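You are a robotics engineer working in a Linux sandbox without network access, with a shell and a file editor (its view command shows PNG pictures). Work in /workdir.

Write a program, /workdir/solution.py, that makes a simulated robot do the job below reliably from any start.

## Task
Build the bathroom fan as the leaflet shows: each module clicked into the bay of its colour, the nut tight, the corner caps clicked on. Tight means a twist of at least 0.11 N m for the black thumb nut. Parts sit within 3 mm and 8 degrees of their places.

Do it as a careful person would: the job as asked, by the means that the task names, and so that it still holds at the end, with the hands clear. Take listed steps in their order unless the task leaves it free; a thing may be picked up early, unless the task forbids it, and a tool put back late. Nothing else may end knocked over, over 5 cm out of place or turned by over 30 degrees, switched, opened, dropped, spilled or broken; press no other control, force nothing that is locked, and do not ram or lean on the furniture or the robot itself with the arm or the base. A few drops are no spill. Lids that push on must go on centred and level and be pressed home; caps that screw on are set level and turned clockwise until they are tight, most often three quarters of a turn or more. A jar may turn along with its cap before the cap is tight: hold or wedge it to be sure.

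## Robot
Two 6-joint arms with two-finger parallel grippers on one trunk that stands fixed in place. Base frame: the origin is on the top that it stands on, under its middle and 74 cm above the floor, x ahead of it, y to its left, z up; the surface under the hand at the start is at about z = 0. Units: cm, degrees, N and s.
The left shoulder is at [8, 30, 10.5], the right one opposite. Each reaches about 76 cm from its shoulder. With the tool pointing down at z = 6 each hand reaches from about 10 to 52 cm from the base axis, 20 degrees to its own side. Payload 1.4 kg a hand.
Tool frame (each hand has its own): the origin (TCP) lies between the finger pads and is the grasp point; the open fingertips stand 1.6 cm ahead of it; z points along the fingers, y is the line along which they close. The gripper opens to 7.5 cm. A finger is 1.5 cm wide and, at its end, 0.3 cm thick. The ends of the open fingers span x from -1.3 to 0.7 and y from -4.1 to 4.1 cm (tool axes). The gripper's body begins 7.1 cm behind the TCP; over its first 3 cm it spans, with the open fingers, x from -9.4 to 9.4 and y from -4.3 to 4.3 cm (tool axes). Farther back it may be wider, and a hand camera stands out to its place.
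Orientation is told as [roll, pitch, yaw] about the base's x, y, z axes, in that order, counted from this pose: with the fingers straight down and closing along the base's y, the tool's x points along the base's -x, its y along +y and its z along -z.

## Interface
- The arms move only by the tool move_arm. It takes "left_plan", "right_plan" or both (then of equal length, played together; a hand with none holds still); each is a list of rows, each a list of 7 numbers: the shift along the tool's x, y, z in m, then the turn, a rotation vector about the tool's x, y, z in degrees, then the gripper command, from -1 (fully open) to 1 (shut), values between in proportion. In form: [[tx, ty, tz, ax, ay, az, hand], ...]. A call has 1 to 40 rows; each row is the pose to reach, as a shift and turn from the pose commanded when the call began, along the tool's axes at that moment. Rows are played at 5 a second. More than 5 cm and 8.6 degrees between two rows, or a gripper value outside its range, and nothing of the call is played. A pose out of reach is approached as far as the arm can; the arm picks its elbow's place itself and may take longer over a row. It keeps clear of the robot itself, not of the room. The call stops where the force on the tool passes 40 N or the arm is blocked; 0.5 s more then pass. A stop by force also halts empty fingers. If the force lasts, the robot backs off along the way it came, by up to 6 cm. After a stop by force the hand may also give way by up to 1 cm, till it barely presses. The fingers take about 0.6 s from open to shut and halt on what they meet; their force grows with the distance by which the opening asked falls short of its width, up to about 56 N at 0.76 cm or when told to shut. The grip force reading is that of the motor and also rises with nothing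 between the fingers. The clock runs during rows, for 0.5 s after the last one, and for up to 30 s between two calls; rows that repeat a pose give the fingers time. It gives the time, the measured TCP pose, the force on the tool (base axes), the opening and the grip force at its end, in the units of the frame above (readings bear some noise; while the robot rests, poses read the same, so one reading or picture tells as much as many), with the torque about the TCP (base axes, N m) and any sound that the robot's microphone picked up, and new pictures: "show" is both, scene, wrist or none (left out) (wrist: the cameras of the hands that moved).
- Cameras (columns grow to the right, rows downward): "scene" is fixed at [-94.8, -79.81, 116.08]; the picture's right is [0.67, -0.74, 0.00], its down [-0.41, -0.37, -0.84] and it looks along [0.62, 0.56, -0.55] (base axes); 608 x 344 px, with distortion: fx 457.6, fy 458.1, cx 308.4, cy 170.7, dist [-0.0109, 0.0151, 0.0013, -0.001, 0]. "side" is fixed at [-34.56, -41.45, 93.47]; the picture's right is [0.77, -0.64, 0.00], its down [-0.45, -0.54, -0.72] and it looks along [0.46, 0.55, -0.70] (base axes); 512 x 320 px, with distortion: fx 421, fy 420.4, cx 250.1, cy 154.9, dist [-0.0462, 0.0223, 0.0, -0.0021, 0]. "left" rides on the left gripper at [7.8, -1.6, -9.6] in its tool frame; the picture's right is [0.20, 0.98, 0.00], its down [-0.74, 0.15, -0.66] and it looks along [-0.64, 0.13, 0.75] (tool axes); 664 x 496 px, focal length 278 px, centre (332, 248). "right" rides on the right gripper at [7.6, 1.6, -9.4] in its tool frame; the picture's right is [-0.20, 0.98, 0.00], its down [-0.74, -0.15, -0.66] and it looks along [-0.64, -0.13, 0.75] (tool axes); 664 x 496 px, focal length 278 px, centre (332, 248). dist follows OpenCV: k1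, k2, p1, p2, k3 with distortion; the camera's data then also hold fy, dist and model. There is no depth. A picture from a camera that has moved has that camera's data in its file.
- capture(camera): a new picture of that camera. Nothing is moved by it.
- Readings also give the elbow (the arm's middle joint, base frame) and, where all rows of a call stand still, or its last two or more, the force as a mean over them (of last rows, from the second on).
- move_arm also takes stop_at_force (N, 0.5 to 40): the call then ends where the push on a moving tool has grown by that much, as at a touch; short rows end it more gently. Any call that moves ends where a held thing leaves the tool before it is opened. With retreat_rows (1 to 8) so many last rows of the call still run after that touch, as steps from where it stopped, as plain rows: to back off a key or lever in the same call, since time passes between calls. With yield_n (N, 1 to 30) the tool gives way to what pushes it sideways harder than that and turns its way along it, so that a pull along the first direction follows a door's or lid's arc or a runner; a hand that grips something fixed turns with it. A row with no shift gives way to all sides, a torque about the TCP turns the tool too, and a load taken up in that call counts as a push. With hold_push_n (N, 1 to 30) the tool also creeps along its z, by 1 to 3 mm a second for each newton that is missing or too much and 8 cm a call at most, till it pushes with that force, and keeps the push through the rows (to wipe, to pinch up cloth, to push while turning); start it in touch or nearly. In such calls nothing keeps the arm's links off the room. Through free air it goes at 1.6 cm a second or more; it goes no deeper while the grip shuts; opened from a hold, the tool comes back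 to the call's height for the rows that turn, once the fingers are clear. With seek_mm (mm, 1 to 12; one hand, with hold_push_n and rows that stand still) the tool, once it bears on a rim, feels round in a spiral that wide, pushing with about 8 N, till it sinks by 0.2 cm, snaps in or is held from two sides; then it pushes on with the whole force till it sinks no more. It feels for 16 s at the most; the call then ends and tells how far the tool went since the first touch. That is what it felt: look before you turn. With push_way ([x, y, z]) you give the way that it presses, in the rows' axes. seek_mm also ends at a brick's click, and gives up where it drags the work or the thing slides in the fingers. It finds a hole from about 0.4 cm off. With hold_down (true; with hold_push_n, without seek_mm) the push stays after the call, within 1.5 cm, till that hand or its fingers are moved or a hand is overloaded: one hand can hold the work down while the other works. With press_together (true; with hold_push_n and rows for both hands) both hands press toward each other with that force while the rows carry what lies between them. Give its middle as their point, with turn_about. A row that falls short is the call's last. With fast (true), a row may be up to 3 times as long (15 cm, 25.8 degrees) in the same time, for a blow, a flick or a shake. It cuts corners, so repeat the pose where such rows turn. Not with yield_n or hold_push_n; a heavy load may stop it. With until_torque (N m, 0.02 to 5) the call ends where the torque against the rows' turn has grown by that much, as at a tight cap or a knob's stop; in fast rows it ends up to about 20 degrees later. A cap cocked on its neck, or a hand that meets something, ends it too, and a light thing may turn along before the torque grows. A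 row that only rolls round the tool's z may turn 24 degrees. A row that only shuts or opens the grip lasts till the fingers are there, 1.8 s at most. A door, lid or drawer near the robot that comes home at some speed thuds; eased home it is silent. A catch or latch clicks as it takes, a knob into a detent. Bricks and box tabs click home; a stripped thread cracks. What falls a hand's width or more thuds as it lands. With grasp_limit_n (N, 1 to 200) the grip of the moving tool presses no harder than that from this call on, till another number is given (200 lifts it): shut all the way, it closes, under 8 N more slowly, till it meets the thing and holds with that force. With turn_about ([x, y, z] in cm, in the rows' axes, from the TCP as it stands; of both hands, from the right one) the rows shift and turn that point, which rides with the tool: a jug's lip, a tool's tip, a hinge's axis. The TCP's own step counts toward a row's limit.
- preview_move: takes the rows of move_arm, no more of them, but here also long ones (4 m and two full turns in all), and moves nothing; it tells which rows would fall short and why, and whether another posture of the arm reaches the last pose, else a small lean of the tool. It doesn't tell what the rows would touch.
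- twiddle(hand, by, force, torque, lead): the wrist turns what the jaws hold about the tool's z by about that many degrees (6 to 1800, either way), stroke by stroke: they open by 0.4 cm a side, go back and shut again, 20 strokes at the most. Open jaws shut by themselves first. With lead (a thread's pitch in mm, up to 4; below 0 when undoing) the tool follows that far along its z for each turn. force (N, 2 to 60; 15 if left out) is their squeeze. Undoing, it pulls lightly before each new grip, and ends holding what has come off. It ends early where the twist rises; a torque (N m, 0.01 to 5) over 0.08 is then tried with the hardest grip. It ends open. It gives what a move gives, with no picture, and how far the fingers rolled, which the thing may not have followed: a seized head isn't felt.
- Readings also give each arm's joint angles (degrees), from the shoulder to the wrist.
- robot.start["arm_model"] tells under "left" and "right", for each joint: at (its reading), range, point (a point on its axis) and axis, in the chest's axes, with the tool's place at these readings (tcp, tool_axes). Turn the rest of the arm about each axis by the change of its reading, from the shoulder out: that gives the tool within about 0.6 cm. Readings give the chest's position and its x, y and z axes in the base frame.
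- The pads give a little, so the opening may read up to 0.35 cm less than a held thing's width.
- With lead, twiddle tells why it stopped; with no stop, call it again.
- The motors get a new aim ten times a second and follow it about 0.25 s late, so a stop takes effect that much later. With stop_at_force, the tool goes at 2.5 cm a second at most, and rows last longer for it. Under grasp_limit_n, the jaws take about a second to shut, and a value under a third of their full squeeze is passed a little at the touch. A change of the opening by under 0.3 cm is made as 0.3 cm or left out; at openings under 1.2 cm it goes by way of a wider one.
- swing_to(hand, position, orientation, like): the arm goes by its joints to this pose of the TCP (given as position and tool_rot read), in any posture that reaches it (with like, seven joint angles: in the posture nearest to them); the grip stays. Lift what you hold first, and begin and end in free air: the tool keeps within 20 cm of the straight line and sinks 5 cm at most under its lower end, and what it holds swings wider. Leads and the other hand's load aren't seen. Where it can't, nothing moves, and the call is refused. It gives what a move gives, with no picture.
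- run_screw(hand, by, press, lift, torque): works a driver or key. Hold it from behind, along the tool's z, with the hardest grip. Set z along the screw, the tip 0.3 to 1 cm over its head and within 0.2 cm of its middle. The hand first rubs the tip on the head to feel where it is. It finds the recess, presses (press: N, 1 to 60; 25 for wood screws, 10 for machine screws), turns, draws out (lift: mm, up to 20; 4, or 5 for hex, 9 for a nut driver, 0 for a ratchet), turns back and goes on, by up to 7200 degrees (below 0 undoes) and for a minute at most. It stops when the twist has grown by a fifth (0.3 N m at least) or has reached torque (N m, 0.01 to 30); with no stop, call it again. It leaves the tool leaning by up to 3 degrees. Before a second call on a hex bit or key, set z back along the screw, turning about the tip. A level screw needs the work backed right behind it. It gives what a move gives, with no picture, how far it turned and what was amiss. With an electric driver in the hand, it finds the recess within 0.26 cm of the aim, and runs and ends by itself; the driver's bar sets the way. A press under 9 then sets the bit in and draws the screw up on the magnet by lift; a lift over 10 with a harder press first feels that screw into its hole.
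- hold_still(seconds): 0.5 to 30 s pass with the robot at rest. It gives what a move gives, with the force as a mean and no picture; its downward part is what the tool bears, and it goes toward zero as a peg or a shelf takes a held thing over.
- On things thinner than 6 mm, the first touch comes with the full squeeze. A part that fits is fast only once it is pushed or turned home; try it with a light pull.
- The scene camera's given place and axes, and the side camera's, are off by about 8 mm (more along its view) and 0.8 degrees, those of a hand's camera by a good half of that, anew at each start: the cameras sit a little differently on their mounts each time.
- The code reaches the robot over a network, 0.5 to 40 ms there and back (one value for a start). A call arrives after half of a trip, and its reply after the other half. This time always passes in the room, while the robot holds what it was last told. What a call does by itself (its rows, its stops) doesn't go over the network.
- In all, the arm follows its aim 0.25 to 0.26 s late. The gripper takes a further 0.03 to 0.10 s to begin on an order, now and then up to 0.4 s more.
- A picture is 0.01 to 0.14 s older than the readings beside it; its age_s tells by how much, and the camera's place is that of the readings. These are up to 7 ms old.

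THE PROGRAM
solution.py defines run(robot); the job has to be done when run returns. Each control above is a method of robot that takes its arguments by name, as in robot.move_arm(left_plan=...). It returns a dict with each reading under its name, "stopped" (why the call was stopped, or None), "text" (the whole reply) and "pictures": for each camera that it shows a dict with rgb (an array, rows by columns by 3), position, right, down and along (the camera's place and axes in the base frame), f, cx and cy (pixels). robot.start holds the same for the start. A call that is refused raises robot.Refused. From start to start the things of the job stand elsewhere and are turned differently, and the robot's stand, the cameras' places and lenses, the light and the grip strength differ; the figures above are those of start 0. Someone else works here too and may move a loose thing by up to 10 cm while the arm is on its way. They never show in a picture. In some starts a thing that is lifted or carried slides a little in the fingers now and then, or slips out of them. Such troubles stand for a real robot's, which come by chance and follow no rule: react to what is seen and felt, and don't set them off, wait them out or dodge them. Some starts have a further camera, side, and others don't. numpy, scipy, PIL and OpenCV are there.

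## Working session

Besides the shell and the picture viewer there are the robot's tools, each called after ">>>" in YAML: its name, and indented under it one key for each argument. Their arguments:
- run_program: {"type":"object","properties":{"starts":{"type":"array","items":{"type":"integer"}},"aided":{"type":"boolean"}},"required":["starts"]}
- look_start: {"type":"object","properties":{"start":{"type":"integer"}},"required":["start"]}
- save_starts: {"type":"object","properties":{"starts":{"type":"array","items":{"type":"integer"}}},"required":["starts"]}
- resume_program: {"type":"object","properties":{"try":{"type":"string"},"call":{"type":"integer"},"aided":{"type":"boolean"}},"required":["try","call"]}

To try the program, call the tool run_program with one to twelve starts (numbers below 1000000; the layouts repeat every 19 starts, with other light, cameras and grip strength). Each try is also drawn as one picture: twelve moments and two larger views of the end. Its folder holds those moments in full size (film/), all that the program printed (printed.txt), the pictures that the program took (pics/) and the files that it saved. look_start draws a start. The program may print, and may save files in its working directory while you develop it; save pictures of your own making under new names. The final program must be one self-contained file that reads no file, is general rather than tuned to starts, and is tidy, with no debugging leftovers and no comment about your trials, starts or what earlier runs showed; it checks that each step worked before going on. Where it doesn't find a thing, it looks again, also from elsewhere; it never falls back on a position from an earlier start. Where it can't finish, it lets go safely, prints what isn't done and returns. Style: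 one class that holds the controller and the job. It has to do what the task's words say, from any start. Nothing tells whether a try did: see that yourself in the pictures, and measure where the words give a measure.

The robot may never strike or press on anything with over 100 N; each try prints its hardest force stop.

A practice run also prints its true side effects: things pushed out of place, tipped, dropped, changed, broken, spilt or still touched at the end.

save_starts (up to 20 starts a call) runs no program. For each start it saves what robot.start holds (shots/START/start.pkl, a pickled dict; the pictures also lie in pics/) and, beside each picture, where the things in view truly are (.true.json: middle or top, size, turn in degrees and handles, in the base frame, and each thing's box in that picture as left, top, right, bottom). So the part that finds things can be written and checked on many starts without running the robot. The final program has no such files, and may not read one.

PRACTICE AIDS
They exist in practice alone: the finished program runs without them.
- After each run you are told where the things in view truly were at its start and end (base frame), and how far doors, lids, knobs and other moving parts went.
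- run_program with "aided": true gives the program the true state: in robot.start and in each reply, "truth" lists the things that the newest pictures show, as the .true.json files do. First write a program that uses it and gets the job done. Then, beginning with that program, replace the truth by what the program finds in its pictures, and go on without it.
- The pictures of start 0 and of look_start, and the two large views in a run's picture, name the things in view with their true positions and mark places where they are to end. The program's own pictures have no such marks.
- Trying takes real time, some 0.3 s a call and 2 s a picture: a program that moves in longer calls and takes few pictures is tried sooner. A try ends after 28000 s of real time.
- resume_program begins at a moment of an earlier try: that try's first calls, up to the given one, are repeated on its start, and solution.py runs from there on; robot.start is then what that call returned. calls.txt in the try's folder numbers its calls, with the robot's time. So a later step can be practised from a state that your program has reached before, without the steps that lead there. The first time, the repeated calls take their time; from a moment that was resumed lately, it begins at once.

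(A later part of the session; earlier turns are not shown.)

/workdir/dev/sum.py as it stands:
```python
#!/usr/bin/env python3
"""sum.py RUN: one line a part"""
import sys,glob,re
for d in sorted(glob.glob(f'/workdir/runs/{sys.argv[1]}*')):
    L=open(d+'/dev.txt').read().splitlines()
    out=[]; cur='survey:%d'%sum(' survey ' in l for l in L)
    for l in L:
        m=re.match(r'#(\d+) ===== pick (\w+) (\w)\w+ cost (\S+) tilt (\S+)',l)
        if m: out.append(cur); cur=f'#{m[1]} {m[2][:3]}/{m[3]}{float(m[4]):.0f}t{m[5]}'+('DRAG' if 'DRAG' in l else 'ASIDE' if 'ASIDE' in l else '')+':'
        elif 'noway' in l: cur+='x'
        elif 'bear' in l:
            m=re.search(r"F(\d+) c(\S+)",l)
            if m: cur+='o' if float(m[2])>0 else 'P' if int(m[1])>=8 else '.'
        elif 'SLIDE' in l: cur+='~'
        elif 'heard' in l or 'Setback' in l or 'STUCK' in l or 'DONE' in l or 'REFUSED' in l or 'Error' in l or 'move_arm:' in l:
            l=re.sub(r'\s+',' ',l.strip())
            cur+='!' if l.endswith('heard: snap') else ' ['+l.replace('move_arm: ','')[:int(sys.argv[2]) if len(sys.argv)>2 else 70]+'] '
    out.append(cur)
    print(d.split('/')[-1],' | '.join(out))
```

>>> run_program:
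  starts: [114,115,116,117,118,119,120,121,122,123,124,125]

```text
start 114: the program ran to its end; ended at 1171 s after 613 calls; force stops 0; side effects: none; picture: runs/038_start114/film.png
truly, at the start (base frame, cm): fan motor middle [15.5, 42.9, 3.6], turned 175.0 degrees; grey impeller middle [20.5, 63.3, 1.2], turned 104.0 degrees; fan grille middle [32.7, 47.2, 1.9], turned -83.0 degrees; green timer module middle [18.1, -9.2, 0.9], turned -92.0 degrees; orange terminal block middle [30.6, 6.7, 0.9], turned 16.0 degrees; black capacitor middle [11.6, 6.5, 0.9], turned -110.0 degrees; blue damp sensor middle [29.2, -12.7, 0.9], turned -71.0 degrees; black thumb nut middle [7.8, 16.1, 0.7], turned 176.0 degrees; grey corner cap middle [18.1, 6.4, 0.7], turned -106.0 degrees; grey corner cap middle [26.0, 1.7, 0.7], turned 71.0 degrees; grey corner cap middle [30.5, 2.7, 0.7], turned -82.0 degrees; grey corner cap middle [28.5, 11.9, 0.7], turned 161.0 degrees; fan carton middle [52.0, -27.0, 8.5], turned -99.0 degrees; fan housing middle [26.5, 25.0, 5.9], turned -90.0 degrees; leaflet middle [57.6, 18.7, 13.3], turned -103.0 degrees
truly, at the end (base frame, cm): fan motor middle [26.5, 25.0, 5.4], turned 87.0 degrees; grey impeller middle [26.5, 25.0, 6.7], turned -20.0 degrees; fan grille middle [26.6, 25.0, 9.5], turned -90.0 degrees; green timer module middle [32.7, 25.0, 8.3], turned -91.0 degrees; orange terminal block middle [20.4, 25.0, 8.3], turned 90.0 degrees; black capacitor middle [26.6, 31.2, 8.3], turned -90.0 degrees; blue damp sensor middle [26.5, 18.9, 8.3], turned -91.0 degrees; grey corner cap middle [33.2, 31.6, 10.5], turned -46.0 degrees; grey corner cap middle [33.1, 18.4, 10.5], turned 71.0 degrees; grey corner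 cap middle [19.9, 18.4, 10.5], turned 160.0 degrees; fan carton middle [52.0, -27.0, 8.5], turned -99.0 degrees; fan housing middle [26.5, 25.0, 5.9], turned -90.0 degrees
DONE t=1171

start 115: the program ran to its end; ended at 1284 s after 674 calls; force stops 0; side effects: none; picture: runs/038_start115/film.png
truly, at the start (base frame, cm): fan motor middle [12.3, 14.4, 3.6], turned 134.0 degrees; grey impeller middle [22.3, 70.7, 1.2], turned -177.0 degrees; fan grille middle [26.6, 51.1, 1.9], turned -76.0 degrees; green timer module middle [42.0, 33.9, 0.9], turned -145.0 degrees; orange terminal block middle [32.8, 5.2, 0.9], turned -164.0 degrees; black capacitor middle [39.6, 5.2, 0.9], turned 2.0 degrees; blue damp sensor middle [0.5, 19.5, 0.9], turned -130.0 degrees; black thumb nut middle [37.7, 12.1, 0.7], turned 112.0 degrees; grey corner cap middle [39.8, 0.0, 0.7], turned 98.0 degrees; grey corner cap middle [14.3, -1.0, 0.7], turned 162.0 degrees; grey corner cap middle [25.8, 3.0, 0.7], turned 105.0 degrees; grey corner cap middle [13.7, 8.1, 0.7], turned 164.0 degrees; fan carton middle [52.0, -27.0, 8.5], turned -99.0 degrees; fan housing middle [26.5, 25.0, 5.9], turned -90.0 degrees; leaflet middle [58.7, 24.0, 13.3], turned -96.0 degrees
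truly, at the end (base frame, cm): fan motor middle [26.5, 25.0, 5.4], turned 87.0 degrees; grey impeller middle [26.6, 25.0, 6.7], turned 95.0 degrees; fan grille middle [26.6, 25.0, 9.5], turned -90.0 degrees; green timer module middle [32.7, 25.0, 8.3], turned 89.0 degrees; grey corner cap middle [33.1, 31.6, 10.5], turned 127.0 degrees; grey corner cap middle [33.1, 18.4, 10.5], turned 135.0 degrees; grey corner cap middle [19.9, 18.4, 10.5], turned -167.0 degrees; fan carton middle [52.0, -27.0, 8.5], turned -99.0 degrees; fan housing middle [26.5, 25.0, 5.9], turned -90.0 degrees
DONE t=1284

start 116: the program ran to its end; ended at 1219 s after 628 calls; force stops 0; side effects: none; picture: runs/038_start116/film.png
truly, at the start (base frame, cm): fan motor middle [15.8, 53.5, 3.6], turned -52.0 degrees; grey impeller middle [31.3, 62.2, 1.2], turned 151.0 degrees; fan grille middle [31.7, 46.1, 1.9], turned -92.0 degrees; green timer module middle [12.1, 13.5, 0.9], turned -39.0 degrees; orange terminal block middle [22.6, -14.6, 0.9], turned 123.0 degrees; black capacitor middle [28.3, 8.7, 0.9], turned 29.0 degrees; blue damp sensor middle [37.8, -8.2, 0.9], turned -156.0 degrees; black thumb nut middle [20.9, 0.3, 0.7], turned 5.0 degrees; grey corner cap middle [41.8, 23.7, 0.7], turned 30.0 degrees; grey corner cap middle [33.7, 13.4, 0.7], turned -75.0 degrees; grey corner cap middle [12.3, 26.0, 0.7], turned -25.0 degrees; grey corner cap middle [37.7, 11.3, 0.7], turned -82.0 degrees; fan carton middle [52.0, -27.0, 8.5], turned -99.0 degrees; fan housing middle [26.5, 25.0, 5.9], turned -90.0 degrees; leaflet middle [56.8, 24.8, 13.3], turned -87.0 degrees
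truly, at the end (base frame, cm): fan motor middle [26.5, 25.0, 5.4], turned -92.0 degrees; grey impeller middle [26.6, 24.9, 6.7], turned 94.0 degrees; fan grille middle [26.6, 25.0, 9.5], turned 180.0 degrees; green timer module middle [32.7, 25.0, 8.3], turned -90.0 degrees; orange terminal block middle [20.4, 25.0, 8.3], turned 90.0 degrees; black capacitor middle [26.5, 31.2, 8.3], turned 89.0 degrees; blue damp sensor middle [26.5, 18.9, 8.3], turned -90.0 degrees; grey corner cap middle [33.1, 31.6, 10.5], turned 178.0 degrees; grey corner cap middle [19.9, 31.6, 10.5], turned -15.0 degrees; grey corner cap middle [33.1, 18.4, 10.5], turned 155.0 degrees; grey corner cap middle [19.9, 18.4, 10.5], turned -22.0 degrees; fan carton middle [52.0, -27.0, 8.5], turned -99.0 degrees; fan housing middle [26.5, 25.0, 5.9], turned -90.0 degrees
DONE t=1219

start 117: the program ran to its end; ended at 1174 s after 619 calls; force stops 0; side effects: none; picture: runs/038_start117/film.png
truly, at the start (base frame, cm): grey impeller middle [23.3, 57.9, 1.2], turned 55.0 degrees; fan grille middle [40.6, 49.0, 1.9], turned -6.0 degrees; green timer module middle [23.8, 8.9, 0.9], turned 21.0 degrees; orange terminal block middle [38.2, 4.2, 0.9], turned 93.0 degrees; black capacitor middle [42.5, 18.5, 0.9], turned -95.0 degrees; blue damp sensor middle [21.4, 1.0, 0.9], turned 27.0 degrees; black thumb nut middle [37.1, 11.7, 0.7], turned 70.0 degrees; grey corner cap middle [39.8, -12.5, 0.7], turned 24.0 degrees; grey corner cap middle [38.7, 22.6, 0.7], turned 89.0 degrees; grey corner cap middle [36.4, -8.7, 0.7], turned 159.0 degrees; grey corner cap middle [27.3, -6.8, 0.7], turned 41.0 degrees; fan carton middle [52.1, -27.0, 8.5], turned -99.0 degrees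; fan housing middle [26.5, 25.0, 5.9], turned -90.0 degrees; leaflet middle [62.0, 27.1, 13.3], turned -90.0 degrees
truly, at the end (base frame, cm): grey impeller middle [26.4, 25.1, 6.7], turned -41.0 degrees; fan grille middle [26.4, 24.9, 9.5], turned -90.0 degrees; green timer module middle [32.6, 25.0, 8.3], turned 90.0 degrees; grey corner cap middle [33.0, 31.6, 10.5], turned 79.0 degrees; grey corner cap middle [19.8, 18.4, 10.5], turned -143.0 degrees; grey corner cap middle [33.0, 18.4, 10.5], turned 100.0 degrees; fan carton middle [52.1, -27.0, 8.5], turned -99.0 degrees; fan housing middle [26.4, 25.0, 5.9], turned -90.0 degrees
DONE t=1174

start 118: the program ran to its end; ended at 1428 s after 714 calls; force stops 0; side effects: none; picture: runs/038_start118/film.png
truly, at the start (base frame, cm): fan motor middle [26.0, 62.7, 3.6], turned 150.0 degrees; grey impeller middle [14.8, 56.6, 1.2], turned -118.0 degrees; fan grille middle [37.6, 46.5, 1.9], turned 48.0 degrees; green timer module middle [13.4, 21.5, 0.9], turned 39.0 degrees; orange terminal block middle [13.5, -13.2, 0.9], turned 91.0 degrees; black capacitor middle [14.9, 12.2, 0.9], turned -15.0 degrees; blue damp sensor middle [6.0, 10.8, 0.9], turned 47.0 degrees; black thumb nut middle [22.9, 11.7, 0.7], turned 54.0 degrees; grey corner cap middle [44.5, 23.6, 0.7], turned 56.0 degrees; grey corner cap middle [39.8, 26.8, 0.7], turned 14.0 degrees; grey corner cap middle [35.9, 8.6, 0.7], turned 48.0 degrees; grey corner cap middle [29.4, 2.6, 0.7], turned 77.0 degrees; fan carton middle [52.0, -27.0, 8.5], turned -99.0 degrees; fan housing middle [26.5, 25.0, 5.9], turned -90.0 degrees; leaflet middle [61.2, 23.3, 13.3], turned -89.0 degrees
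truly, at the end (base frame, cm): fan motor middle [26.5, 24.9, 5.4], turned 88.0 degrees; grey impeller middle [26.6, 24.9, 6.7], turned 146.0 degrees; fan grille middle [26.5, 24.9, 9.5], turned 0.0 degrees; green timer module middle [32.6, 25.0, 8.3], turned 90.0 degrees; orange terminal block middle [20.3, 24.9, 8.3], turned 90.0 degrees; black capacitor middle [26.5, 31.1, 8.3], turned 91.0 degrees; grey corner cap middle [33.1, 18.4, 10.5], turned 145.0 degrees; grey corner cap middle [33.1, 31.6, 10.5], turned 13.0 degrees; grey corner cap middle [19.9, 18.3, 10.5], turned 48.0 degrees; grey corner cap middle [19.9, 31.5, 10.5], turned 138.0 degrees; fan carton middle [52.0, -27.0, 8.5], turned -99.0 degrees; fan housing middle [26.5, 25.0, 5.9], turned -90.0 degrees
DONE t=1428

start 119: the program ran to its end; ended at 1332 s after 664 calls; force stops 0; side effects: none; picture: runs/038_start119/film.png
truly, at the start (base frame, cm): fan motor middle [41.9, 17.9, 3.6], turned -4.0 degrees; grey impeller middle [58.2, 11.9, 1.2], turned 118.0 degrees; fan grille middle [57.7, -9.8, 1.9], turned 106.0 degrees; green timer module middle [21.4, 14.5, 0.9], turned 44.0 degrees; orange terminal block middle [29.8, -16.4, 0.9], turned -96.0 degrees; black capacitor middle [48.3, 5.0, 0.9], turned 67.0 degrees; blue damp sensor middle [4.5, 12.6, 0.9], turned -131.0 degrees; black thumb nut middle [11.8, 11.8, 0.7], turned 9.0 degrees; grey corner cap middle [4.3, -8.2, 0.7], turned -164.0 degrees; grey corner cap middle [40.2, -9.0, 0.7], turned 107.0 degrees; grey corner cap middle [21.6, 1.4, 0.7], turned -103.0 degrees; grey corner cap middle [16.2, 24.3, 0.7], turned -117.0 degrees; leaflet middle [37.3, -34.8, 13.3], turned -178.0 degrees;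 fan housing middle [35.0, 3.5, 5.9], turned 180.0 degrees
truly, at the end (base frame, cm): fan motor middle [35.0, 3.5, 5.4], turned -2.0 degrees; grey impeller middle [35.1, 3.4, 6.7], turned 116.0 degrees; fan grille middle [34.9, 3.5, 9.5], turned 180.0 degrees; green timer module middle [34.9, -2.6, 8.3], turned 0.0 degrees; black capacitor middle [41.1, 3.5, 8.3], turned -180.0 degrees; blue damp sensor middle [28.8, 3.5, 8.3], turned 180.0 degrees; black thumb nut middle [35.0, 3.5, 8.6], turned 13.0 degrees; grey corner cap middle [28.4, 10.1, 10.5], turned -44.0 degrees; grey corner cap middle [41.5, -3.1, 10.5], turned 108.0 degrees; grey corner cap middle [28.3, -3.1, 10.5], turned 76.0 degrees; grey corner cap middle [41.6, 10.1, 10.5], turned -27.0 degrees; leaflet middle [37.3, -34.8, 13.3], turned -178.0 degrees; fan housing middle [35.0, 3.5, 5.9], turned 180.0 degrees
DONE t=1332

start 120: the program ran to its end; ended at 1190 s after 612 calls; force stops 0; side effects: none; picture: runs/038_start120/film.png
truly, at the start (base frame, cm): fan motor middle [47.3, 57.0, 3.6], turned 3.0 degrees; grey impeller middle [13.0, 69.6, 1.2], turned 15.0 degrees; fan grille middle [31.4, 45.9, 1.9], turned -108.0 degrees; green timer module middle [27.2, 4.3, 0.9], turned 170.0 degrees; orange terminal block middle [40.2, -2.4, 0.9], turned -52.0 degrees; black capacitor middle [18.6, 2.9, 0.9], turned 69.0 degrees; blue damp sensor middle [28.9, -10.1, 0.9], turned -138.0 degrees; black thumb nut middle [23.0, 8.9, 0.7], turned -37.0 degrees; grey corner cap middle [33.5, 4.6, 0.7], turned 16.0 degrees; grey corner cap middle [40.1, 12.6, 0.7], turned -71.0 degrees; grey corner cap middle [33.3, -3.7, 0.7], turned -104.0 degrees; grey corner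 cap middle [13.8, 7.8, 0.7], turned -6.0 degrees; fan carton middle [52.0, -27.0, 8.5], turned -99.0 degrees; fan housing middle [26.5, 25.0, 5.9], turned -90.0 degrees; leaflet middle [57.2, 15.4, 13.3], turned -90.0 degrees
truly, at the end (base frame, cm): grey impeller middle [26.5, 25.0, 6.7], turned -79.0 degrees; fan grille middle [26.6, 24.9, 9.5], turned 180.0 degrees; green timer module middle [32.7, 25.0, 8.3], turned 88.0 degrees; black capacitor middle [26.6, 31.1, 8.3], turned 90.0 degrees; grey corner cap middle [33.1, 18.4, 10.5], turned -12.0 degrees; grey corner cap middle [19.9, 18.4, 10.5], turned -104.0 degrees; grey corner cap middle [33.2, 31.6, 10.5], turned 83.0 degrees; fan carton middle [52.0, -27.0, 8.5], turned -99.0 degrees; fan housing middle [26.5, 25.0, 5.9], turned -90.0 degrees
DONE t=1190

start 121: the program ran to its end; ended at 1165 s after 610 calls; force stops 0; side effects: none; picture: runs/038_start121/film.png
truly, at the start (base frame, cm): fan motor middle [35.2, 63.9, 3.6], turned -55.0 degrees; grey impeller middle [14.5, 46.1, 1.2], turned -47.0 degrees; fan grille middle [36.1, 49.4, 1.9], turned -84.0 degrees; green timer module middle [37.9, 1.4, 0.9], turned 71.0 degrees; orange terminal block middle [43.2, 32.0, 0.9], turned -102.0 degrees; black capacitor middle [20.8, 4.0, 0.9], turned -171.0 degrees; blue damp sensor middle [24.0, 10.1, 0.9], turned -104.0 degrees; black thumb nut middle [28.4, 3.2, 0.7], turned 28.0 degrees; grey corner cap middle [38.7, -4.2, 0.7], turned 158.0 degrees; grey corner cap middle [34.7, 37.5, 0.7], turned 168.0 degrees; grey corner cap middle [34.0, -1.2, 0.7], turned 93.0 degrees; grey corner cap middle [25.2, -5.8, 0.7], turned 129.0 degrees; fan carton middle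 [52.0, -27.0, 8.5], turned -99.0 degrees; fan housing middle [26.5, 25.0, 5.9], turned -90.0 degrees; leaflet middle [57.3, 36.7, 13.3], turned -87.0 degrees
truly, at the end (base frame, cm): grey impeller middle [26.6, 25.1, 6.7], turned -138.0 degrees; fan grille middle [26.5, 24.9, 9.5], turned 180.0 degrees; green timer module middle [32.7, 25.0, 8.3], turned 90.0 degrees; black capacitor middle [26.5, 31.2, 8.3], turned -90.0 degrees; grey corner cap middle [19.9, 18.4, 10.5], turned -146.0 degrees; grey corner cap middle [33.1, 18.4, 10.5], turned 48.0 degrees; grey corner cap middle [33.1, 31.6, 10.5], turned -139.0 degrees; fan carton middle [52.0, -27.0, 8.5], turned -99.0 degrees; fan housing middle [26.5, 25.0, 5.9], turned -90.0 degrees
DONE t=1165

start 122: the program ran to its end; ended at 1210 s after 619 calls; force stops 0; side effects: none; picture: runs/038_start122/film.png
truly, at the start (base frame, cm): fan motor middle [15.5, 53.2, 3.6], turned 58.0 degrees; grey impeller middle [22.5, 66.1, 1.2], turned -78.0 degrees; fan grille middle [33.5, 46.5, 1.9], turned -90.0 degrees; green timer module middle [42.2, 30.1, 0.9], turned 152.0 degrees; orange terminal block middle [42.7, 16.1, 0.9], turned -64.0 degrees; black capacitor middle [25.3, 8.0, 0.9], turned 14.0 degrees; blue damp sensor middle [35.0, 9.6, 0.9], turned 173.0 degrees; black thumb nut middle [42.0, 10.0, 0.7], turned -92.0 degrees; grey corner cap middle [40.8, -1.5, 0.7], turned -143.0 degrees; grey corner cap middle [45.2, -1.3, 0.7], turned 90.0 degrees; grey corner cap middle [2.4, 13.4, 0.7], turned -78.0 degrees; grey corner cap middle [28.0, -4.1, 0.7], turned 32.0 degrees; fan carton middle [52.0, -27.0, 8.5], turned -99.0 degrees; fan housing middle [26.5,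 25.0, 5.9], turned -90.0 degrees; leaflet middle [56.5, 24.6, 13.3], turned -92.0 degrees
truly, at the end (base frame, cm): grey impeller middle [26.6, 25.1, 6.7], turned -173.0 degrees; fan grille middle [26.6, 25.1, 9.5], turned -180.0 degrees; green timer module middle [32.6, 25.0, 8.3], turned 90.0 degrees; black capacitor middle [26.5, 31.2, 8.3], turned 90.0 degrees; blue damp sensor middle [26.5, 18.9, 8.3], turned -90.0 degrees; grey corner cap middle [33.1, 18.4, 10.5], turned -144.0 degrees; grey corner cap middle [33.1, 31.6, 10.5], turned 150.0 degrees; grey corner cap middle [19.9, 18.4, 10.5], turned -78.0 degrees; fan carton middle [52.0, -27.0, 8.5], turned -99.0 degrees; fan housing middle [26.5, 25.0, 5.9], turned -90.0 degrees
DONE t=1210

start 123: the program ran to its end; ended at 1193 s after 624 calls; force stops 0; side effects: none; picture: runs/038_start123/film.png
truly, at the start (base frame, cm): fan motor middle [53.2, -36.2, 3.6], turned 152.0 degrees; grey impeller middle [55.3, -62.8, 1.2], turned 67.0 degrees; fan grille middle [33.2, -52.5, 1.9], turned -43.0 degrees; green timer module middle [20.8, -13.2, 0.9], turned 178.0 degrees; orange terminal block middle [39.0, -17.7, 0.9], turned 36.0 degrees; black capacitor middle [33.0, -16.5, 0.9], turned -42.0 degrees; blue damp sensor middle [12.4, -20.8, 0.9], turned 22.0 degrees; black thumb nut middle [12.4, -34.4, 0.7], turned -91.0 degrees; grey corner cap middle [26.3, -14.8, 0.7], turned -145.0 degrees; grey corner cap middle [14.8, -15.0, 0.7], turned 142.0 degrees; grey corner cap middle [24.4, -9.1, 0.7], turned -22.0 degrees; grey corner cap middle [29.5, -6.7, 0.7], turned 128.0 degrees; leaflet middle [1.3, -53.2, 13.3], turned 134.0 degrees; fan housing middle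 [27.2, -29.3, 5.9], turned 135.0 degrees
truly, at the end (base frame, cm): fan motor middle [27.2, -29.3, 5.4], turned 133.0 degrees; grey impeller middle [27.3, -29.4, 6.7], turned 146.0 degrees; fan grille middle [27.3, -29.3, 9.5], turned -45.0 degrees; green timer module middle [22.8, -33.7, 8.3], turned 135.0 degrees; orange terminal block middle [31.5, -25.0, 8.3], turned -45.0 degrees; black capacitor middle [31.5, -33.7, 8.3], turned -45.0 degrees; blue damp sensor middle [22.8, -25.0, 8.3], turned -44.0 degrees; grey corner cap middle [27.2, -20.0, 10.5], turned -130.0 degrees; grey corner cap middle [27.2, -38.7, 10.5], turned 66.0 degrees; grey corner cap middle [17.8, -29.3, 10.5], turned -68.0 degrees; grey corner cap middle [36.5, -29.3, 10.5], turned 82.0 degrees; leaflet middle [1.3, -53.2, 13.3], turned 134.0 degrees; fan housing middle [27.2, -29.3, 5.9], turned 135.0 degrees
DONE t=1193

start 124: the program ran to its end; ended at 1266 s after 661 calls; force stops 0; side effects: none; picture: runs/038_start124/film.png
truly, at the start (base frame, cm): fan motor middle [40.5, 26.4, 3.6], turned 70.0 degrees; grey impeller middle [12.8, 59.6, 1.2], turned 46.0 degrees; fan grille middle [32.7, 46.1, 1.9], turned -119.0 degrees; green timer module middle [39.3, 16.7, 0.9], turned 51.0 degrees; orange terminal block middle [38.3, -0.9, 0.9], turned 36.0 degrees; black capacitor middle [29.2, 9.8, 0.9], turned -111.0 degrees; blue damp sensor middle [20.2, 5.6, 0.9], turned -122.0 degrees; black thumb nut middle [35.7, 11.6, 0.7], turned -165.0 degrees; grey corner cap middle [11.0, 4.5, 0.7], turned 154.0 degrees; grey corner cap middle [19.9, -14.5, 0.7], turned 101.0 degrees; grey corner cap middle [43.5, -10.2, 0.7], turned 68.0 degrees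; grey corner cap middle [48.1, 6.0, 0.7], turned 162.0 degrees; fan carton middle [52.0, -27.0, 8.5], turned -99.0 degrees; fan housing middle [26.5, 25.0, 5.9], turned -90.0 degrees; leaflet middle [62.0, 34.1, 13.3], turned -88.0 degrees
truly, at the end (base frame, cm): fan motor middle [26.5, 25.0, 5.4], turned -93.0 degrees; grey impeller middle [26.5, 25.1, 6.7], turned -48.0 degrees; fan grille middle [26.5, 24.9, 9.5], turned 180.0 degrees; green timer module middle [32.6, 25.0, 8.3], turned -91.0 degrees; blue damp sensor middle [26.5, 18.8, 8.3], turned -90.0 degrees; grey corner cap middle [33.1, 31.5, 10.5], turned -121.0 degrees; grey corner cap middle [33.1, 18.3, 10.5], turned -52.0 degrees; grey corner cap middle [19.9, 18.4, 10.5], turned -108.0 degrees; fan carton middle [52.0, -27.0, 8.5], turned -99.0 degrees; fan housing middle [26.5, 25.0, 5.9], turned -90.0 degrees
DONE t=1266

start 125: the program ran to its end; ended at 1360 s after 666 calls; force stops 2, the hardest at 45 N; side effects: none; picture: runs/038_start125/film.png
truly, at the start (base frame, cm): fan motor middle [44.3, 19.3, 3.6], turned 59.0 degrees; grey impeller middle [51.2, 16.6, 1.2], turned -158.0 degrees; fan grille middle [58.8, -4.8, 1.9], turned -170.0 degrees; green timer module middle [37.4, 16.4, 0.9], turned -43.0 degrees; orange terminal block middle [8.0, -2.8, 0.9], turned -108.0 degrees; black capacitor middle [30.8, -10.1, 0.9], turned 7.0 degrees; blue damp sensor middle [1.9, 9.3, 0.9], turned 100.0 degrees; black thumb nut middle [23.6, 21.2, 0.7], turned 52.0 degrees; grey corner cap middle [41.4, -11.0, 0.7], turned 165.0 degrees; grey corner cap middle [16.9, -17.2, 0.7], turned 131.0 degrees; grey corner cap middle [15.8, 19.8, 0.7], turned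 139.0 degrees; fan housing middle [35.0, 3.5, 5.9], turned -180.0 degrees
truly, at the end (base frame, cm): fan motor middle [34.9, 3.6, 5.4], turned -2.0 degrees; grey impeller middle [35.1, 3.6, 6.7], turned -159.0 degrees; fan grille middle [58.8, -4.8, 1.9], turned -170.0 degrees; green timer module middle [37.4, 16.4, 0.9], turned -43.0 degrees; orange terminal block middle [8.0, -2.8, 0.9], turned -108.0 degrees; blue damp sensor middle [28.8, 3.6, 8.3], turned 179.0 degrees; black thumb nut middle [34.9, 3.6, 8.6], turned 26.0 degrees; grey corner cap middle [16.9, -17.2, 0.7], turned 131.0 degrees; grey corner cap middle [15.8, 19.8, 0.7], turned 139.0 degrees; fan housing middle [35.0, 3.6, 5.9], turned -180.0 degrees
STUCK
```

```bash
cd /workdir; python3 dev/sum.py 038 50; grep -n "===== pick black" runs/038_start125/dev.txt | head -3
```

```text
038_start114 survey:10 | #36 mot/l3t10:..P | #57 imp/l2t0:....P | #80 nut/l0t0:..oP | #407 blu/l2t0:...PPPPP!P | #440 bla/l1t0:...P!P | #462 ora/l1t0:...P!P | #484 gre/l1t0:..oPP!P | #508 gri/l0t0:..P | #528 cap/l3t0:.o.!P | #548 cap/l3t5:.o..!P | #570 cap/l3t0:.o.!P | #592 cap/l3t0:...!P [DONE t=1171] 
038_start115 survey:18 | #34 mot/l3t10:..P | #54 imp/l2t5:....P | #75 nut/l1t0:..Pxxxxxxxxxxxxxxxxxxxxxx | #429 blu/l8t22DRAG:xxxxxxxxx | #460 blu/l21t30ASIDE:. | #475 blu/l1t0:...PP!P | #500 bla/l1t0:...P!P | #523 ora/l1t0:...P!P | #546 gre/l6t0:..oPP!P | #571 gri/l1t5:..P | #591 cap/l4t5:..!P | #614 cap/l3t0:...!P | #633 cap/l3t5:...!P | #652 cap/l3t5:..!P [DONE t=1284] 
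038_start116 survey:15 | #35 mot/l5t10:..P | #54 imp/l0t0:....P | #77 nut/l0t0:..oP | #404 blu/l3t15:..PP!P | #428 bla/l0t0:..o.P!P | #452 ora/l2t0:...P!P | #476 gre/l1t0:..P!P | #497 gri/l1t0:.o.P | #517 cap/l10t5:.oo..!P | #540 cap/l4t0:..!P | #561 cap/l20t27DRAG: | #580 cap/l5t10:..!P | #601 cap/l8t0:.o.!P [DONE t=1219] 
038_start117 survey:14 | #34 mot/l3t10:..P | #54 imp/l3t5:....P | #74 nut/l0t0:..P | #402 blu/l0t0:...P!P | #424 bla/l3t0:...P!P | #448 ora/l2t5:..oo.P!P | #474 gre/l2t0:...P!P | #498 gri/l2t5:.o.P | #518 cap/l11t0:...!P | #538 cap/l6t15:..!P | #557 cap/l6t20: [Setback: a pose is out of reach]  | #561 cap/l6t25: [Setback: the cap part isn't where it was]  | #568 cap/l4t10:..!P | #594 cap/l6t25:.o!P [DONE t=1174] 
038_start118 survey:32 | #76 mot/l3t10:.o.P | #96 imp/l0t0:.o...P | #118 nut/l0t0:..P | #445 blu/l1t0: [Setback: the fingers didn't get hold of the blue p]  | #456 blu/l5t0:..o.P!P | #482 bla/l0t0:...P!P | #506 ora/l2t0:..PPPPP!P | #538 gre/l1t0DRAG: | #557 gre/l18t5: [#563 left hand out of reach, approached as far as ]  [#565 left hand out of reach, approached as far as ]  [#567 left hand out of reach, approached as far as ]  [Setback: the fingers didn't get hold of the green ]  | #574 gre/l1t0DRAG: | #591 gre/l6t15:..oPP!P | #614 gri/l0t0:..P | #634 cap/l3t0:.o.!P | #655 cap/l3t0:..!P | #673 cap/l5t0:...!P | #693 cap/l5t5:.o.!P [DONE t=1428] 
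038_start119 survey:30 | #67 mot/l2t10:..P | #88 imp/l4t25:...P | #107 nut/l1t5:..oP | #436 blu/l1t0:..o.PP!P | #460 bla/l7t20:..P!P | #500 ora/r5t20:..oo.PP!P | #525 gre/r2t5:..o.PP!P | #550 gri/r7t25:..P | #572 cap/l5t10:..!P | #593 cap/l4t0:..!P | #616 cap/l5t10:..!Px | #639 cap/r9t40:..!P [DONE t=1332] 
038_start120 survey:14 | #34 mot/l3t10:..P | #54 imp/l0t0:....P | #75 nut/l0t0:..oo.P | #405 blu/l1t0: [Setback: the blue part isn't where it was]  | #410 blu/l1t5:...P!P | #433 bla/l0t0:..o.P!P | #456 ora/l3t5:..o.P!P | #481 gre/l1t0:...PP!P | #505 gri/l0t0:.o.P | #525 cap/l3t0:.oo.!P | #547 cap/l3t0:.o.!P | #568 cap/l4t0:.o.!P | #589 cap/l3t0:.o..!P [DONE t=1190] 
038_start121 survey:10 | #31 mot/l5t10:..P | #51 imp/l0t0:....P | #72 nut/l0t0:..oP | #398 blu/l1t0:..o.PP!P | #424 bla/l0t0:..o.P!P | #449 ora/l5t0:...P!P | #475 gre/l2t0:..o.PP!P | #501 gri/l1t0:.o.P | #522 cap/l3t0:...!P | #544 cap/l3t0:..!P | #565 cap/l4t0:...!P | #587 cap/l3t0:.o.!P [DONE t=1165] 
038_start122 survey:13 | #34 mot/l4t10:..P | #54 imp/l0t0:....P | #76 nut/l3t0:..oo.P | #405 blu/l2t10:..o.PP!P | #433 bla/l1t5:..oo.P!P | #457 ora/l8t0:..oo.P!P | #483 gre/l8t0:..o.PP!P | #510 gri/l0t0:..P | #530 cap/l4t0:.oo.!P | #552 cap/l4t0:...!P | #574 cap/l4t5:..!P | #594 cap/l5t10:..P!P [DONE t=1210] 
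038_start123 survey:12 | #34 mot/r2t10:..P | #53 imp/r6t30:.oo...P | #78 nut/r3t25DRAG: | #97 nut/r1t5:..oP | #426 blu/r2t0:..PP!P | #452 bla/r3t15:..oPP!P | #475 ora/r1t0:..PP!P | #498 gre/r2t5:...P!P | #520 gri/r0t0:..P | #538 cap/r3t0:.o.!P | #558 cap/r3t5:.o.!P | #579 cap/r4t0:.o..!P | #600 cap/r3t0:..!P [DONE t=1193] 
038_start124 survey:25 | #61 mot/l3t10:..P | #81 imp/l0t0:....P | #102 nut/l0t0:..P | #429 blu/l0t0:...PP!P | #451 bla/l0t0:...P!P | #473 ora/l1t0:...P!P | #495 gre/l2t0:...PP!P | #521 gri/l0t0:.o.P | #541 cap/l3t0:.o.!P | #561 cap/l4t0:..!P | #580 cap/l6t20: [Setback: the cap part has moved]  | #583 cap/l13t15:..!P | #603 cap/l5t20: [Setback: the cap part isn't where it was]  | #614 cap/l3t0: [Setback: no clear way leads to the housing] . | #639 cap/l3t0:..!P [DONE t=1266] 
038_start125 survey:44 [#1 swing_to: heard: thud]  | #31 mot/l3t10:..P | #49 imp/l2t5: [Setback: the impeller part isn't where it was]  | #56 imp/l2t10:...P | #75 nut/l1t5:..oP | #418 blu/r2t5:...PP!P | #441 bla/r5t20: [Setback: the black part isn't where it was]  [#466 stops so far: 1, the hardest at 40 N | stoppe]  [Setback: the arm was stopped on its way]  [#468 stops so far: 1, the hardest at 40 N]  [#470 stops so far: 1, the hardest at 40 N]  [#472 stops so far: 2, the hardest at 45 N | stoppe]  [Setback: the arm was stopped on its way]  [#474 stops so far: 2, the hardest at 45 N]  [#476 stops so far: 2, the hardest at 45 N]  [#478 stops so far: 2, the hardest at 45 N]  [#480 stops so far: 2, the hardest at 45 N]  [#481 stops so far: 2, the hardest at 45 N]  [#483 stops so far: 2, the hardest at 45 N]  [#484 stops so far: 2, the hardest at 45 N]  | #480 bla/r5t20: [#485 stops so far: 2, the hardest at 45 N]  [#486 stops so far: 2, the hardest at 45 N]  [#487 stops so far: 2, the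 hardest at 45 N]  [#488 stops so far: 2, the hardest at 45 N]  [#489 stops so far: 2, the hardest at 45 N]  [#490 stops so far: 2, the hardest at 45 N]  [Setback: the fingers didn't get hold of the black ]  [#491 stops so far: 2, the hardest at 45 N]  [#492 stops so far: 2, the hardest at 45 N]  [#494 stops so far: 2, the hardest at 45 N]  [#496 stops so far: 2, the hardest at 45 N]  [#498 stops so far: 2, the hardest at 45 N]  [#500 stops so far: 2, the hardest at 45 N]  [#501 stops so far: 2, the hardest at 45 N]  [#503 stops so far: 2, the hardest at 45 N]  [#504 stops so far: 2, the hardest at 45 N]  | #500 bla/r7t20: [#505 stops so far: 2, the hardest at 45 N]  [#506 stops so far: 2, the hardest at 45 N]  [#507 stops so far: 2, the hardest at 45 N]  [#508 stops so far: 2, the hardest at 45 N]  [#509 stops so far: 2, the hardest at 45 N]  [#510 stops so far: 2, the hardest at 45 N]  [Setback: the fingers didn't get hold of the black ]  [#511 stops so far: 2, the hardest at 45 N]  [#512 stops so far: 2, the hardest at 45 N]  [#514 stops so far: 2, the hardest at 45 N]  [#515 stops so far: 2, the hardest at 45 N]  [#517 stops so far: 2, the hardest at 45 N]  [#518 stops so far: 2, the hardest at 45 N]  [#519 stops so far: 2, the hardest at 45 N]  | #514 bla/r8t20: [#520 stops so far: 2, the hardest at 45 N]  [#521 stops so far: 2, the hardest at 45 N]  [#522 stops so far: 2, the hardest at 45 N]  [#523 stops so far: 2, the hardest at 45 N]  [#524 stops so far: 2, the hardest at 45 N]  [#525 stops so far: 2, the hardest at 45 N]  [#527 stops so far: 2, the hardest at 45 N]  [#528 stops so far: 2, the hardest at 45 N]  [#529 stops so far: 2, the hardest at 45 N] . [#530 stops so far: 2, the hardest at 45 N]  [#531 stops so far: 2, the hardest at 45 N]  [#532 stops so far: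 2, the hardest at 45 N]  [#533 stops so far: 2, the hardest at 45 N]  [#534 stops so far: 2, the hardest at 45 N]  [#535 stops so far: 2, the hardest at 45 N]  [#536 stops so far: 2, the hardest at 45 N] . [#537 stops so far: 2, the hardest at 45 N] o [#538 stops so far: 2, the hardest at 45 N] o [#539 stops so far: 2, the hardest at 45 N]  [#540 stops so far: 2, the hardest at 45 N]  [#541 stops so far: 2, the hardest at 45 N]  [#542 stops so far: 2, the hardest at 45 N]  [#543 stops so far: 2, the hardest at 45 N]  [#544 stops so far: 2, the hardest at 45 N] . [#545 stops so far: 2, the hardest at 45 N] o [#546 stops so far: 2, the hardest at 45 N] o [#547 stops so far: 2, the hardest at 45 N]  [#548 stops so far: 2, the hardest at 45 N]  [#549 stops so far: 2, the hardest at 45 N]  [#550 stops so far: 2, the hardest at 45 N]  [#551 stops so far: 2, the hardest at 45 N]  [#552 stops so far: 2, the hardest at 45 N] . [#553 stops so far: 2, the hardest at 45 N] o [#554 stops so far: 2, the hardest at 45 N] o [#555 stops so far: 2, the hardest at 45 N]  [#556 stops so far: 2, the hardest at 45 N]  [#557 stops so far: 2, the hardest at 45 N]  [#558 stops so far: 2, the hardest at 45 N]  [#559 stops so far: 2, the hardest at 45 N]  [#560 stops so far: 2, the hardest at 45 N] . [#561 stops so far: 2, the hardest at 45 N] o [#562 stops so far: 2, the hardest at 45 N] o [#563 stops so far: 2, the hardest at 45 N]  [#564 stops so far: 2, the hardest at 45 N]  [#565 stops so far: 2, the hardest at 45 N]  [#566 stops so far: 2, the hardest at 45 N]  [#567 stops so far: 2, the hardest at 45 N]  [#568 stops so far: 2, the hardest at 45 N] . [#569 stops so far: 2, the hardest at 45 N] o [#570 stops so far: 2, the hardest at 45 N] o [Setback: the black part doesn't go in]  [#571 stops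 so far: 2, the hardest at 45 N]  [#573 stops so far: 2, the hardest at 45 N]  [#574 stops so far: 2, the hardest at 45 N]  [#575 stops so far: 2, the hardest at 45 N]  [#576 stops so far: 2, the hardest at 45 N] . [#577 stops so far: 2, the hardest at 45 N]  [#578 stops so far: 2, the hardest at 45 N]  [#579 stops so far: 2, the hardest at 45 N]  [#580 stops so far: 2, the hardest at 45 N]  [#582 stops so far: 2, the hardest at 45 N]  [#584 stops so far: 2, the hardest at 45 N]  [#585 stops so far: 2, the hardest at 45 N]  [#587 stops so far: 2, the hardest at 45 N]  [#588 stops so far: 2, the hardest at 45 N]  | #584 bla/r6t20: [#589 stops so far: 2, the hardest at 45 N]  [#590 stops so far: 2, the hardest at 45 N]  [#591 stops so far: 2, the hardest at 45 N]  [#592 stops so far: 2, the hardest at 45 N]  [#593 stops so far: 2, the hardest at 45 N]  [#594 stops so far: 2, the hardest at 45 N]  [Setback: the fingers didn't get hold of the black ]  [#595 stops so far: 2, the hardest at 45 N]  [#596 stops so far: 2, the hardest at 45 N]  [#598 stops so far: 2, the hardest at 45 N]  [#599 stops so far: 2, the hardest at 45 N]  [#601 stops so far: 2, the hardest at 45 N]  [#602 stops so far: 2, the hardest at 45 N]  | #598 bla/r8t20: [#603 stops so far: 2, the hardest at 45 N]  [#604 stops so far: 2, the hardest at 45 N]  [#605 stops so far: 2, the hardest at 45 N]  [#606 stops so far: 2, the hardest at 45 N]  [#607 stops so far: 2, the hardest at 45 N]  [#608 stops so far: 2, the hardest at 45 N]  [Setback: the fingers didn't get hold of the black ]  [#609 stops so far: 2, the hardest at 45 N]  [#610 stops so far: 2, the hardest at 45 N]  [#612 stops so far: 2, the hardest at 45 N]  [#613 stops so far: 2, the hardest at 45 N]  [#615 stops so far: 2, the hardest at 45 N]  [#616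 stops so far: 2, the hardest at 45 N]  | #612 bla/r9t30: [#617 stops so far: 2, the hardest at 45 N]  [#618 stops so far: 2, the hardest at 45 N]  [#619 stops so far: 2, the hardest at 45 N]  [#620 stops so far: 2, the hardest at 45 N]  [#621 stops so far: 2, the hardest at 45 N]  [#622 stops so far: 2, the hardest at 45 N]  [Setback: the fingers didn't get hold of the black ]  [#623 stops so far: 2, the hardest at 45 N]  [#624 stops so far: 2, the hardest at 45 N]  [#626 stops so far: 2, the hardest at 45 N]  [#627 stops so far: 2, the hardest at 45 N]  [#629 stops so far: 2, the hardest at 45 N]  [#630 stops so far: 2, the hardest at 45 N]  | #626 bla/r11t20: [#631 stops so far: 2, the hardest at 45 N]  [#632 stops so far: 2, the hardest at 45 N]  [#633 stops so far: 2, the hardest at 45 N]  [#634 stops so far: 2, the hardest at 45 N]  [#635 stops so far: 2, the hardest at 45 N]  [#636 stops so far: 2, the hardest at 45 N]  [Setback: the fingers didn't get hold of the black ]  [#637 stops so far: 2, the hardest at 45 N]  [#638 stops so far: 2, the hardest at 45 N]  [#640 stops so far: 2, the hardest at 45 N]  [#641 stops so far: 2, the hardest at 45 N]  [#643 stops so far: 2, the hardest at 45 N]  [#644 stops so far: 2, the hardest at 45 N]  | #640 bla/r12t40: [#645 stops so far: 2, the hardest at 45 N]  [#646 stops so far: 2, the hardest at 45 N]  [#647 stops so far: 2, the hardest at 45 N]  [#648 stops so far: 2, the hardest at 45 N]  [#649 stops so far: 2, the hardest at 45 N]  [#650 stops so far: 2, the hardest at 45 N]  [Setback: the fingers didn't get hold of the black ]  [#651 stops so far: 2, the hardest at 45 N]  [#652 stops so far: 2, the hardest at 45 N]  [#654 stops so far: 2, the hardest at 45 N]  [#655 stops so far: 2, the hardest at 45 N]  [#657 stops so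 far: 2, the hardest at 45 N]  [#658 stops so far: 2, the hardest at 45 N]  | #654 bla/r11t35: [#659 stops so far: 2, the hardest at 45 N]  [#660 stops so far: 2, the hardest at 45 N]  [#661 stops so far: 2, the hardest at 45 N]  [#662 stops so far: 2, the hardest at 45 N]  [#663 stops so far: 2, the hardest at 45 N]  [#664 stops so far: 2, the hardest at 45 N]  [Setback: the fingers didn't get hold of the black ]  [#666 stops so far: 2, the hardest at 45 N]  [STUCK] 
467:#441 ===== pick black right cost 4.7 tilt 20 w 3.4 t=783 [ 30.56 -10.21] -> [41.1   3.48  7.4 ]
588:#480 ===== pick black right cost 4.7 tilt 20 w 4.5 t=894 [ 30.85 -10.25] -> [41.1   3.48  7.4 ]
655:#500 ===== pick black right cost 7.3 tilt 20 w 3.4 t=943 [ 30.61 -11.08] -> [41.1   3.48  7.4 ]
```

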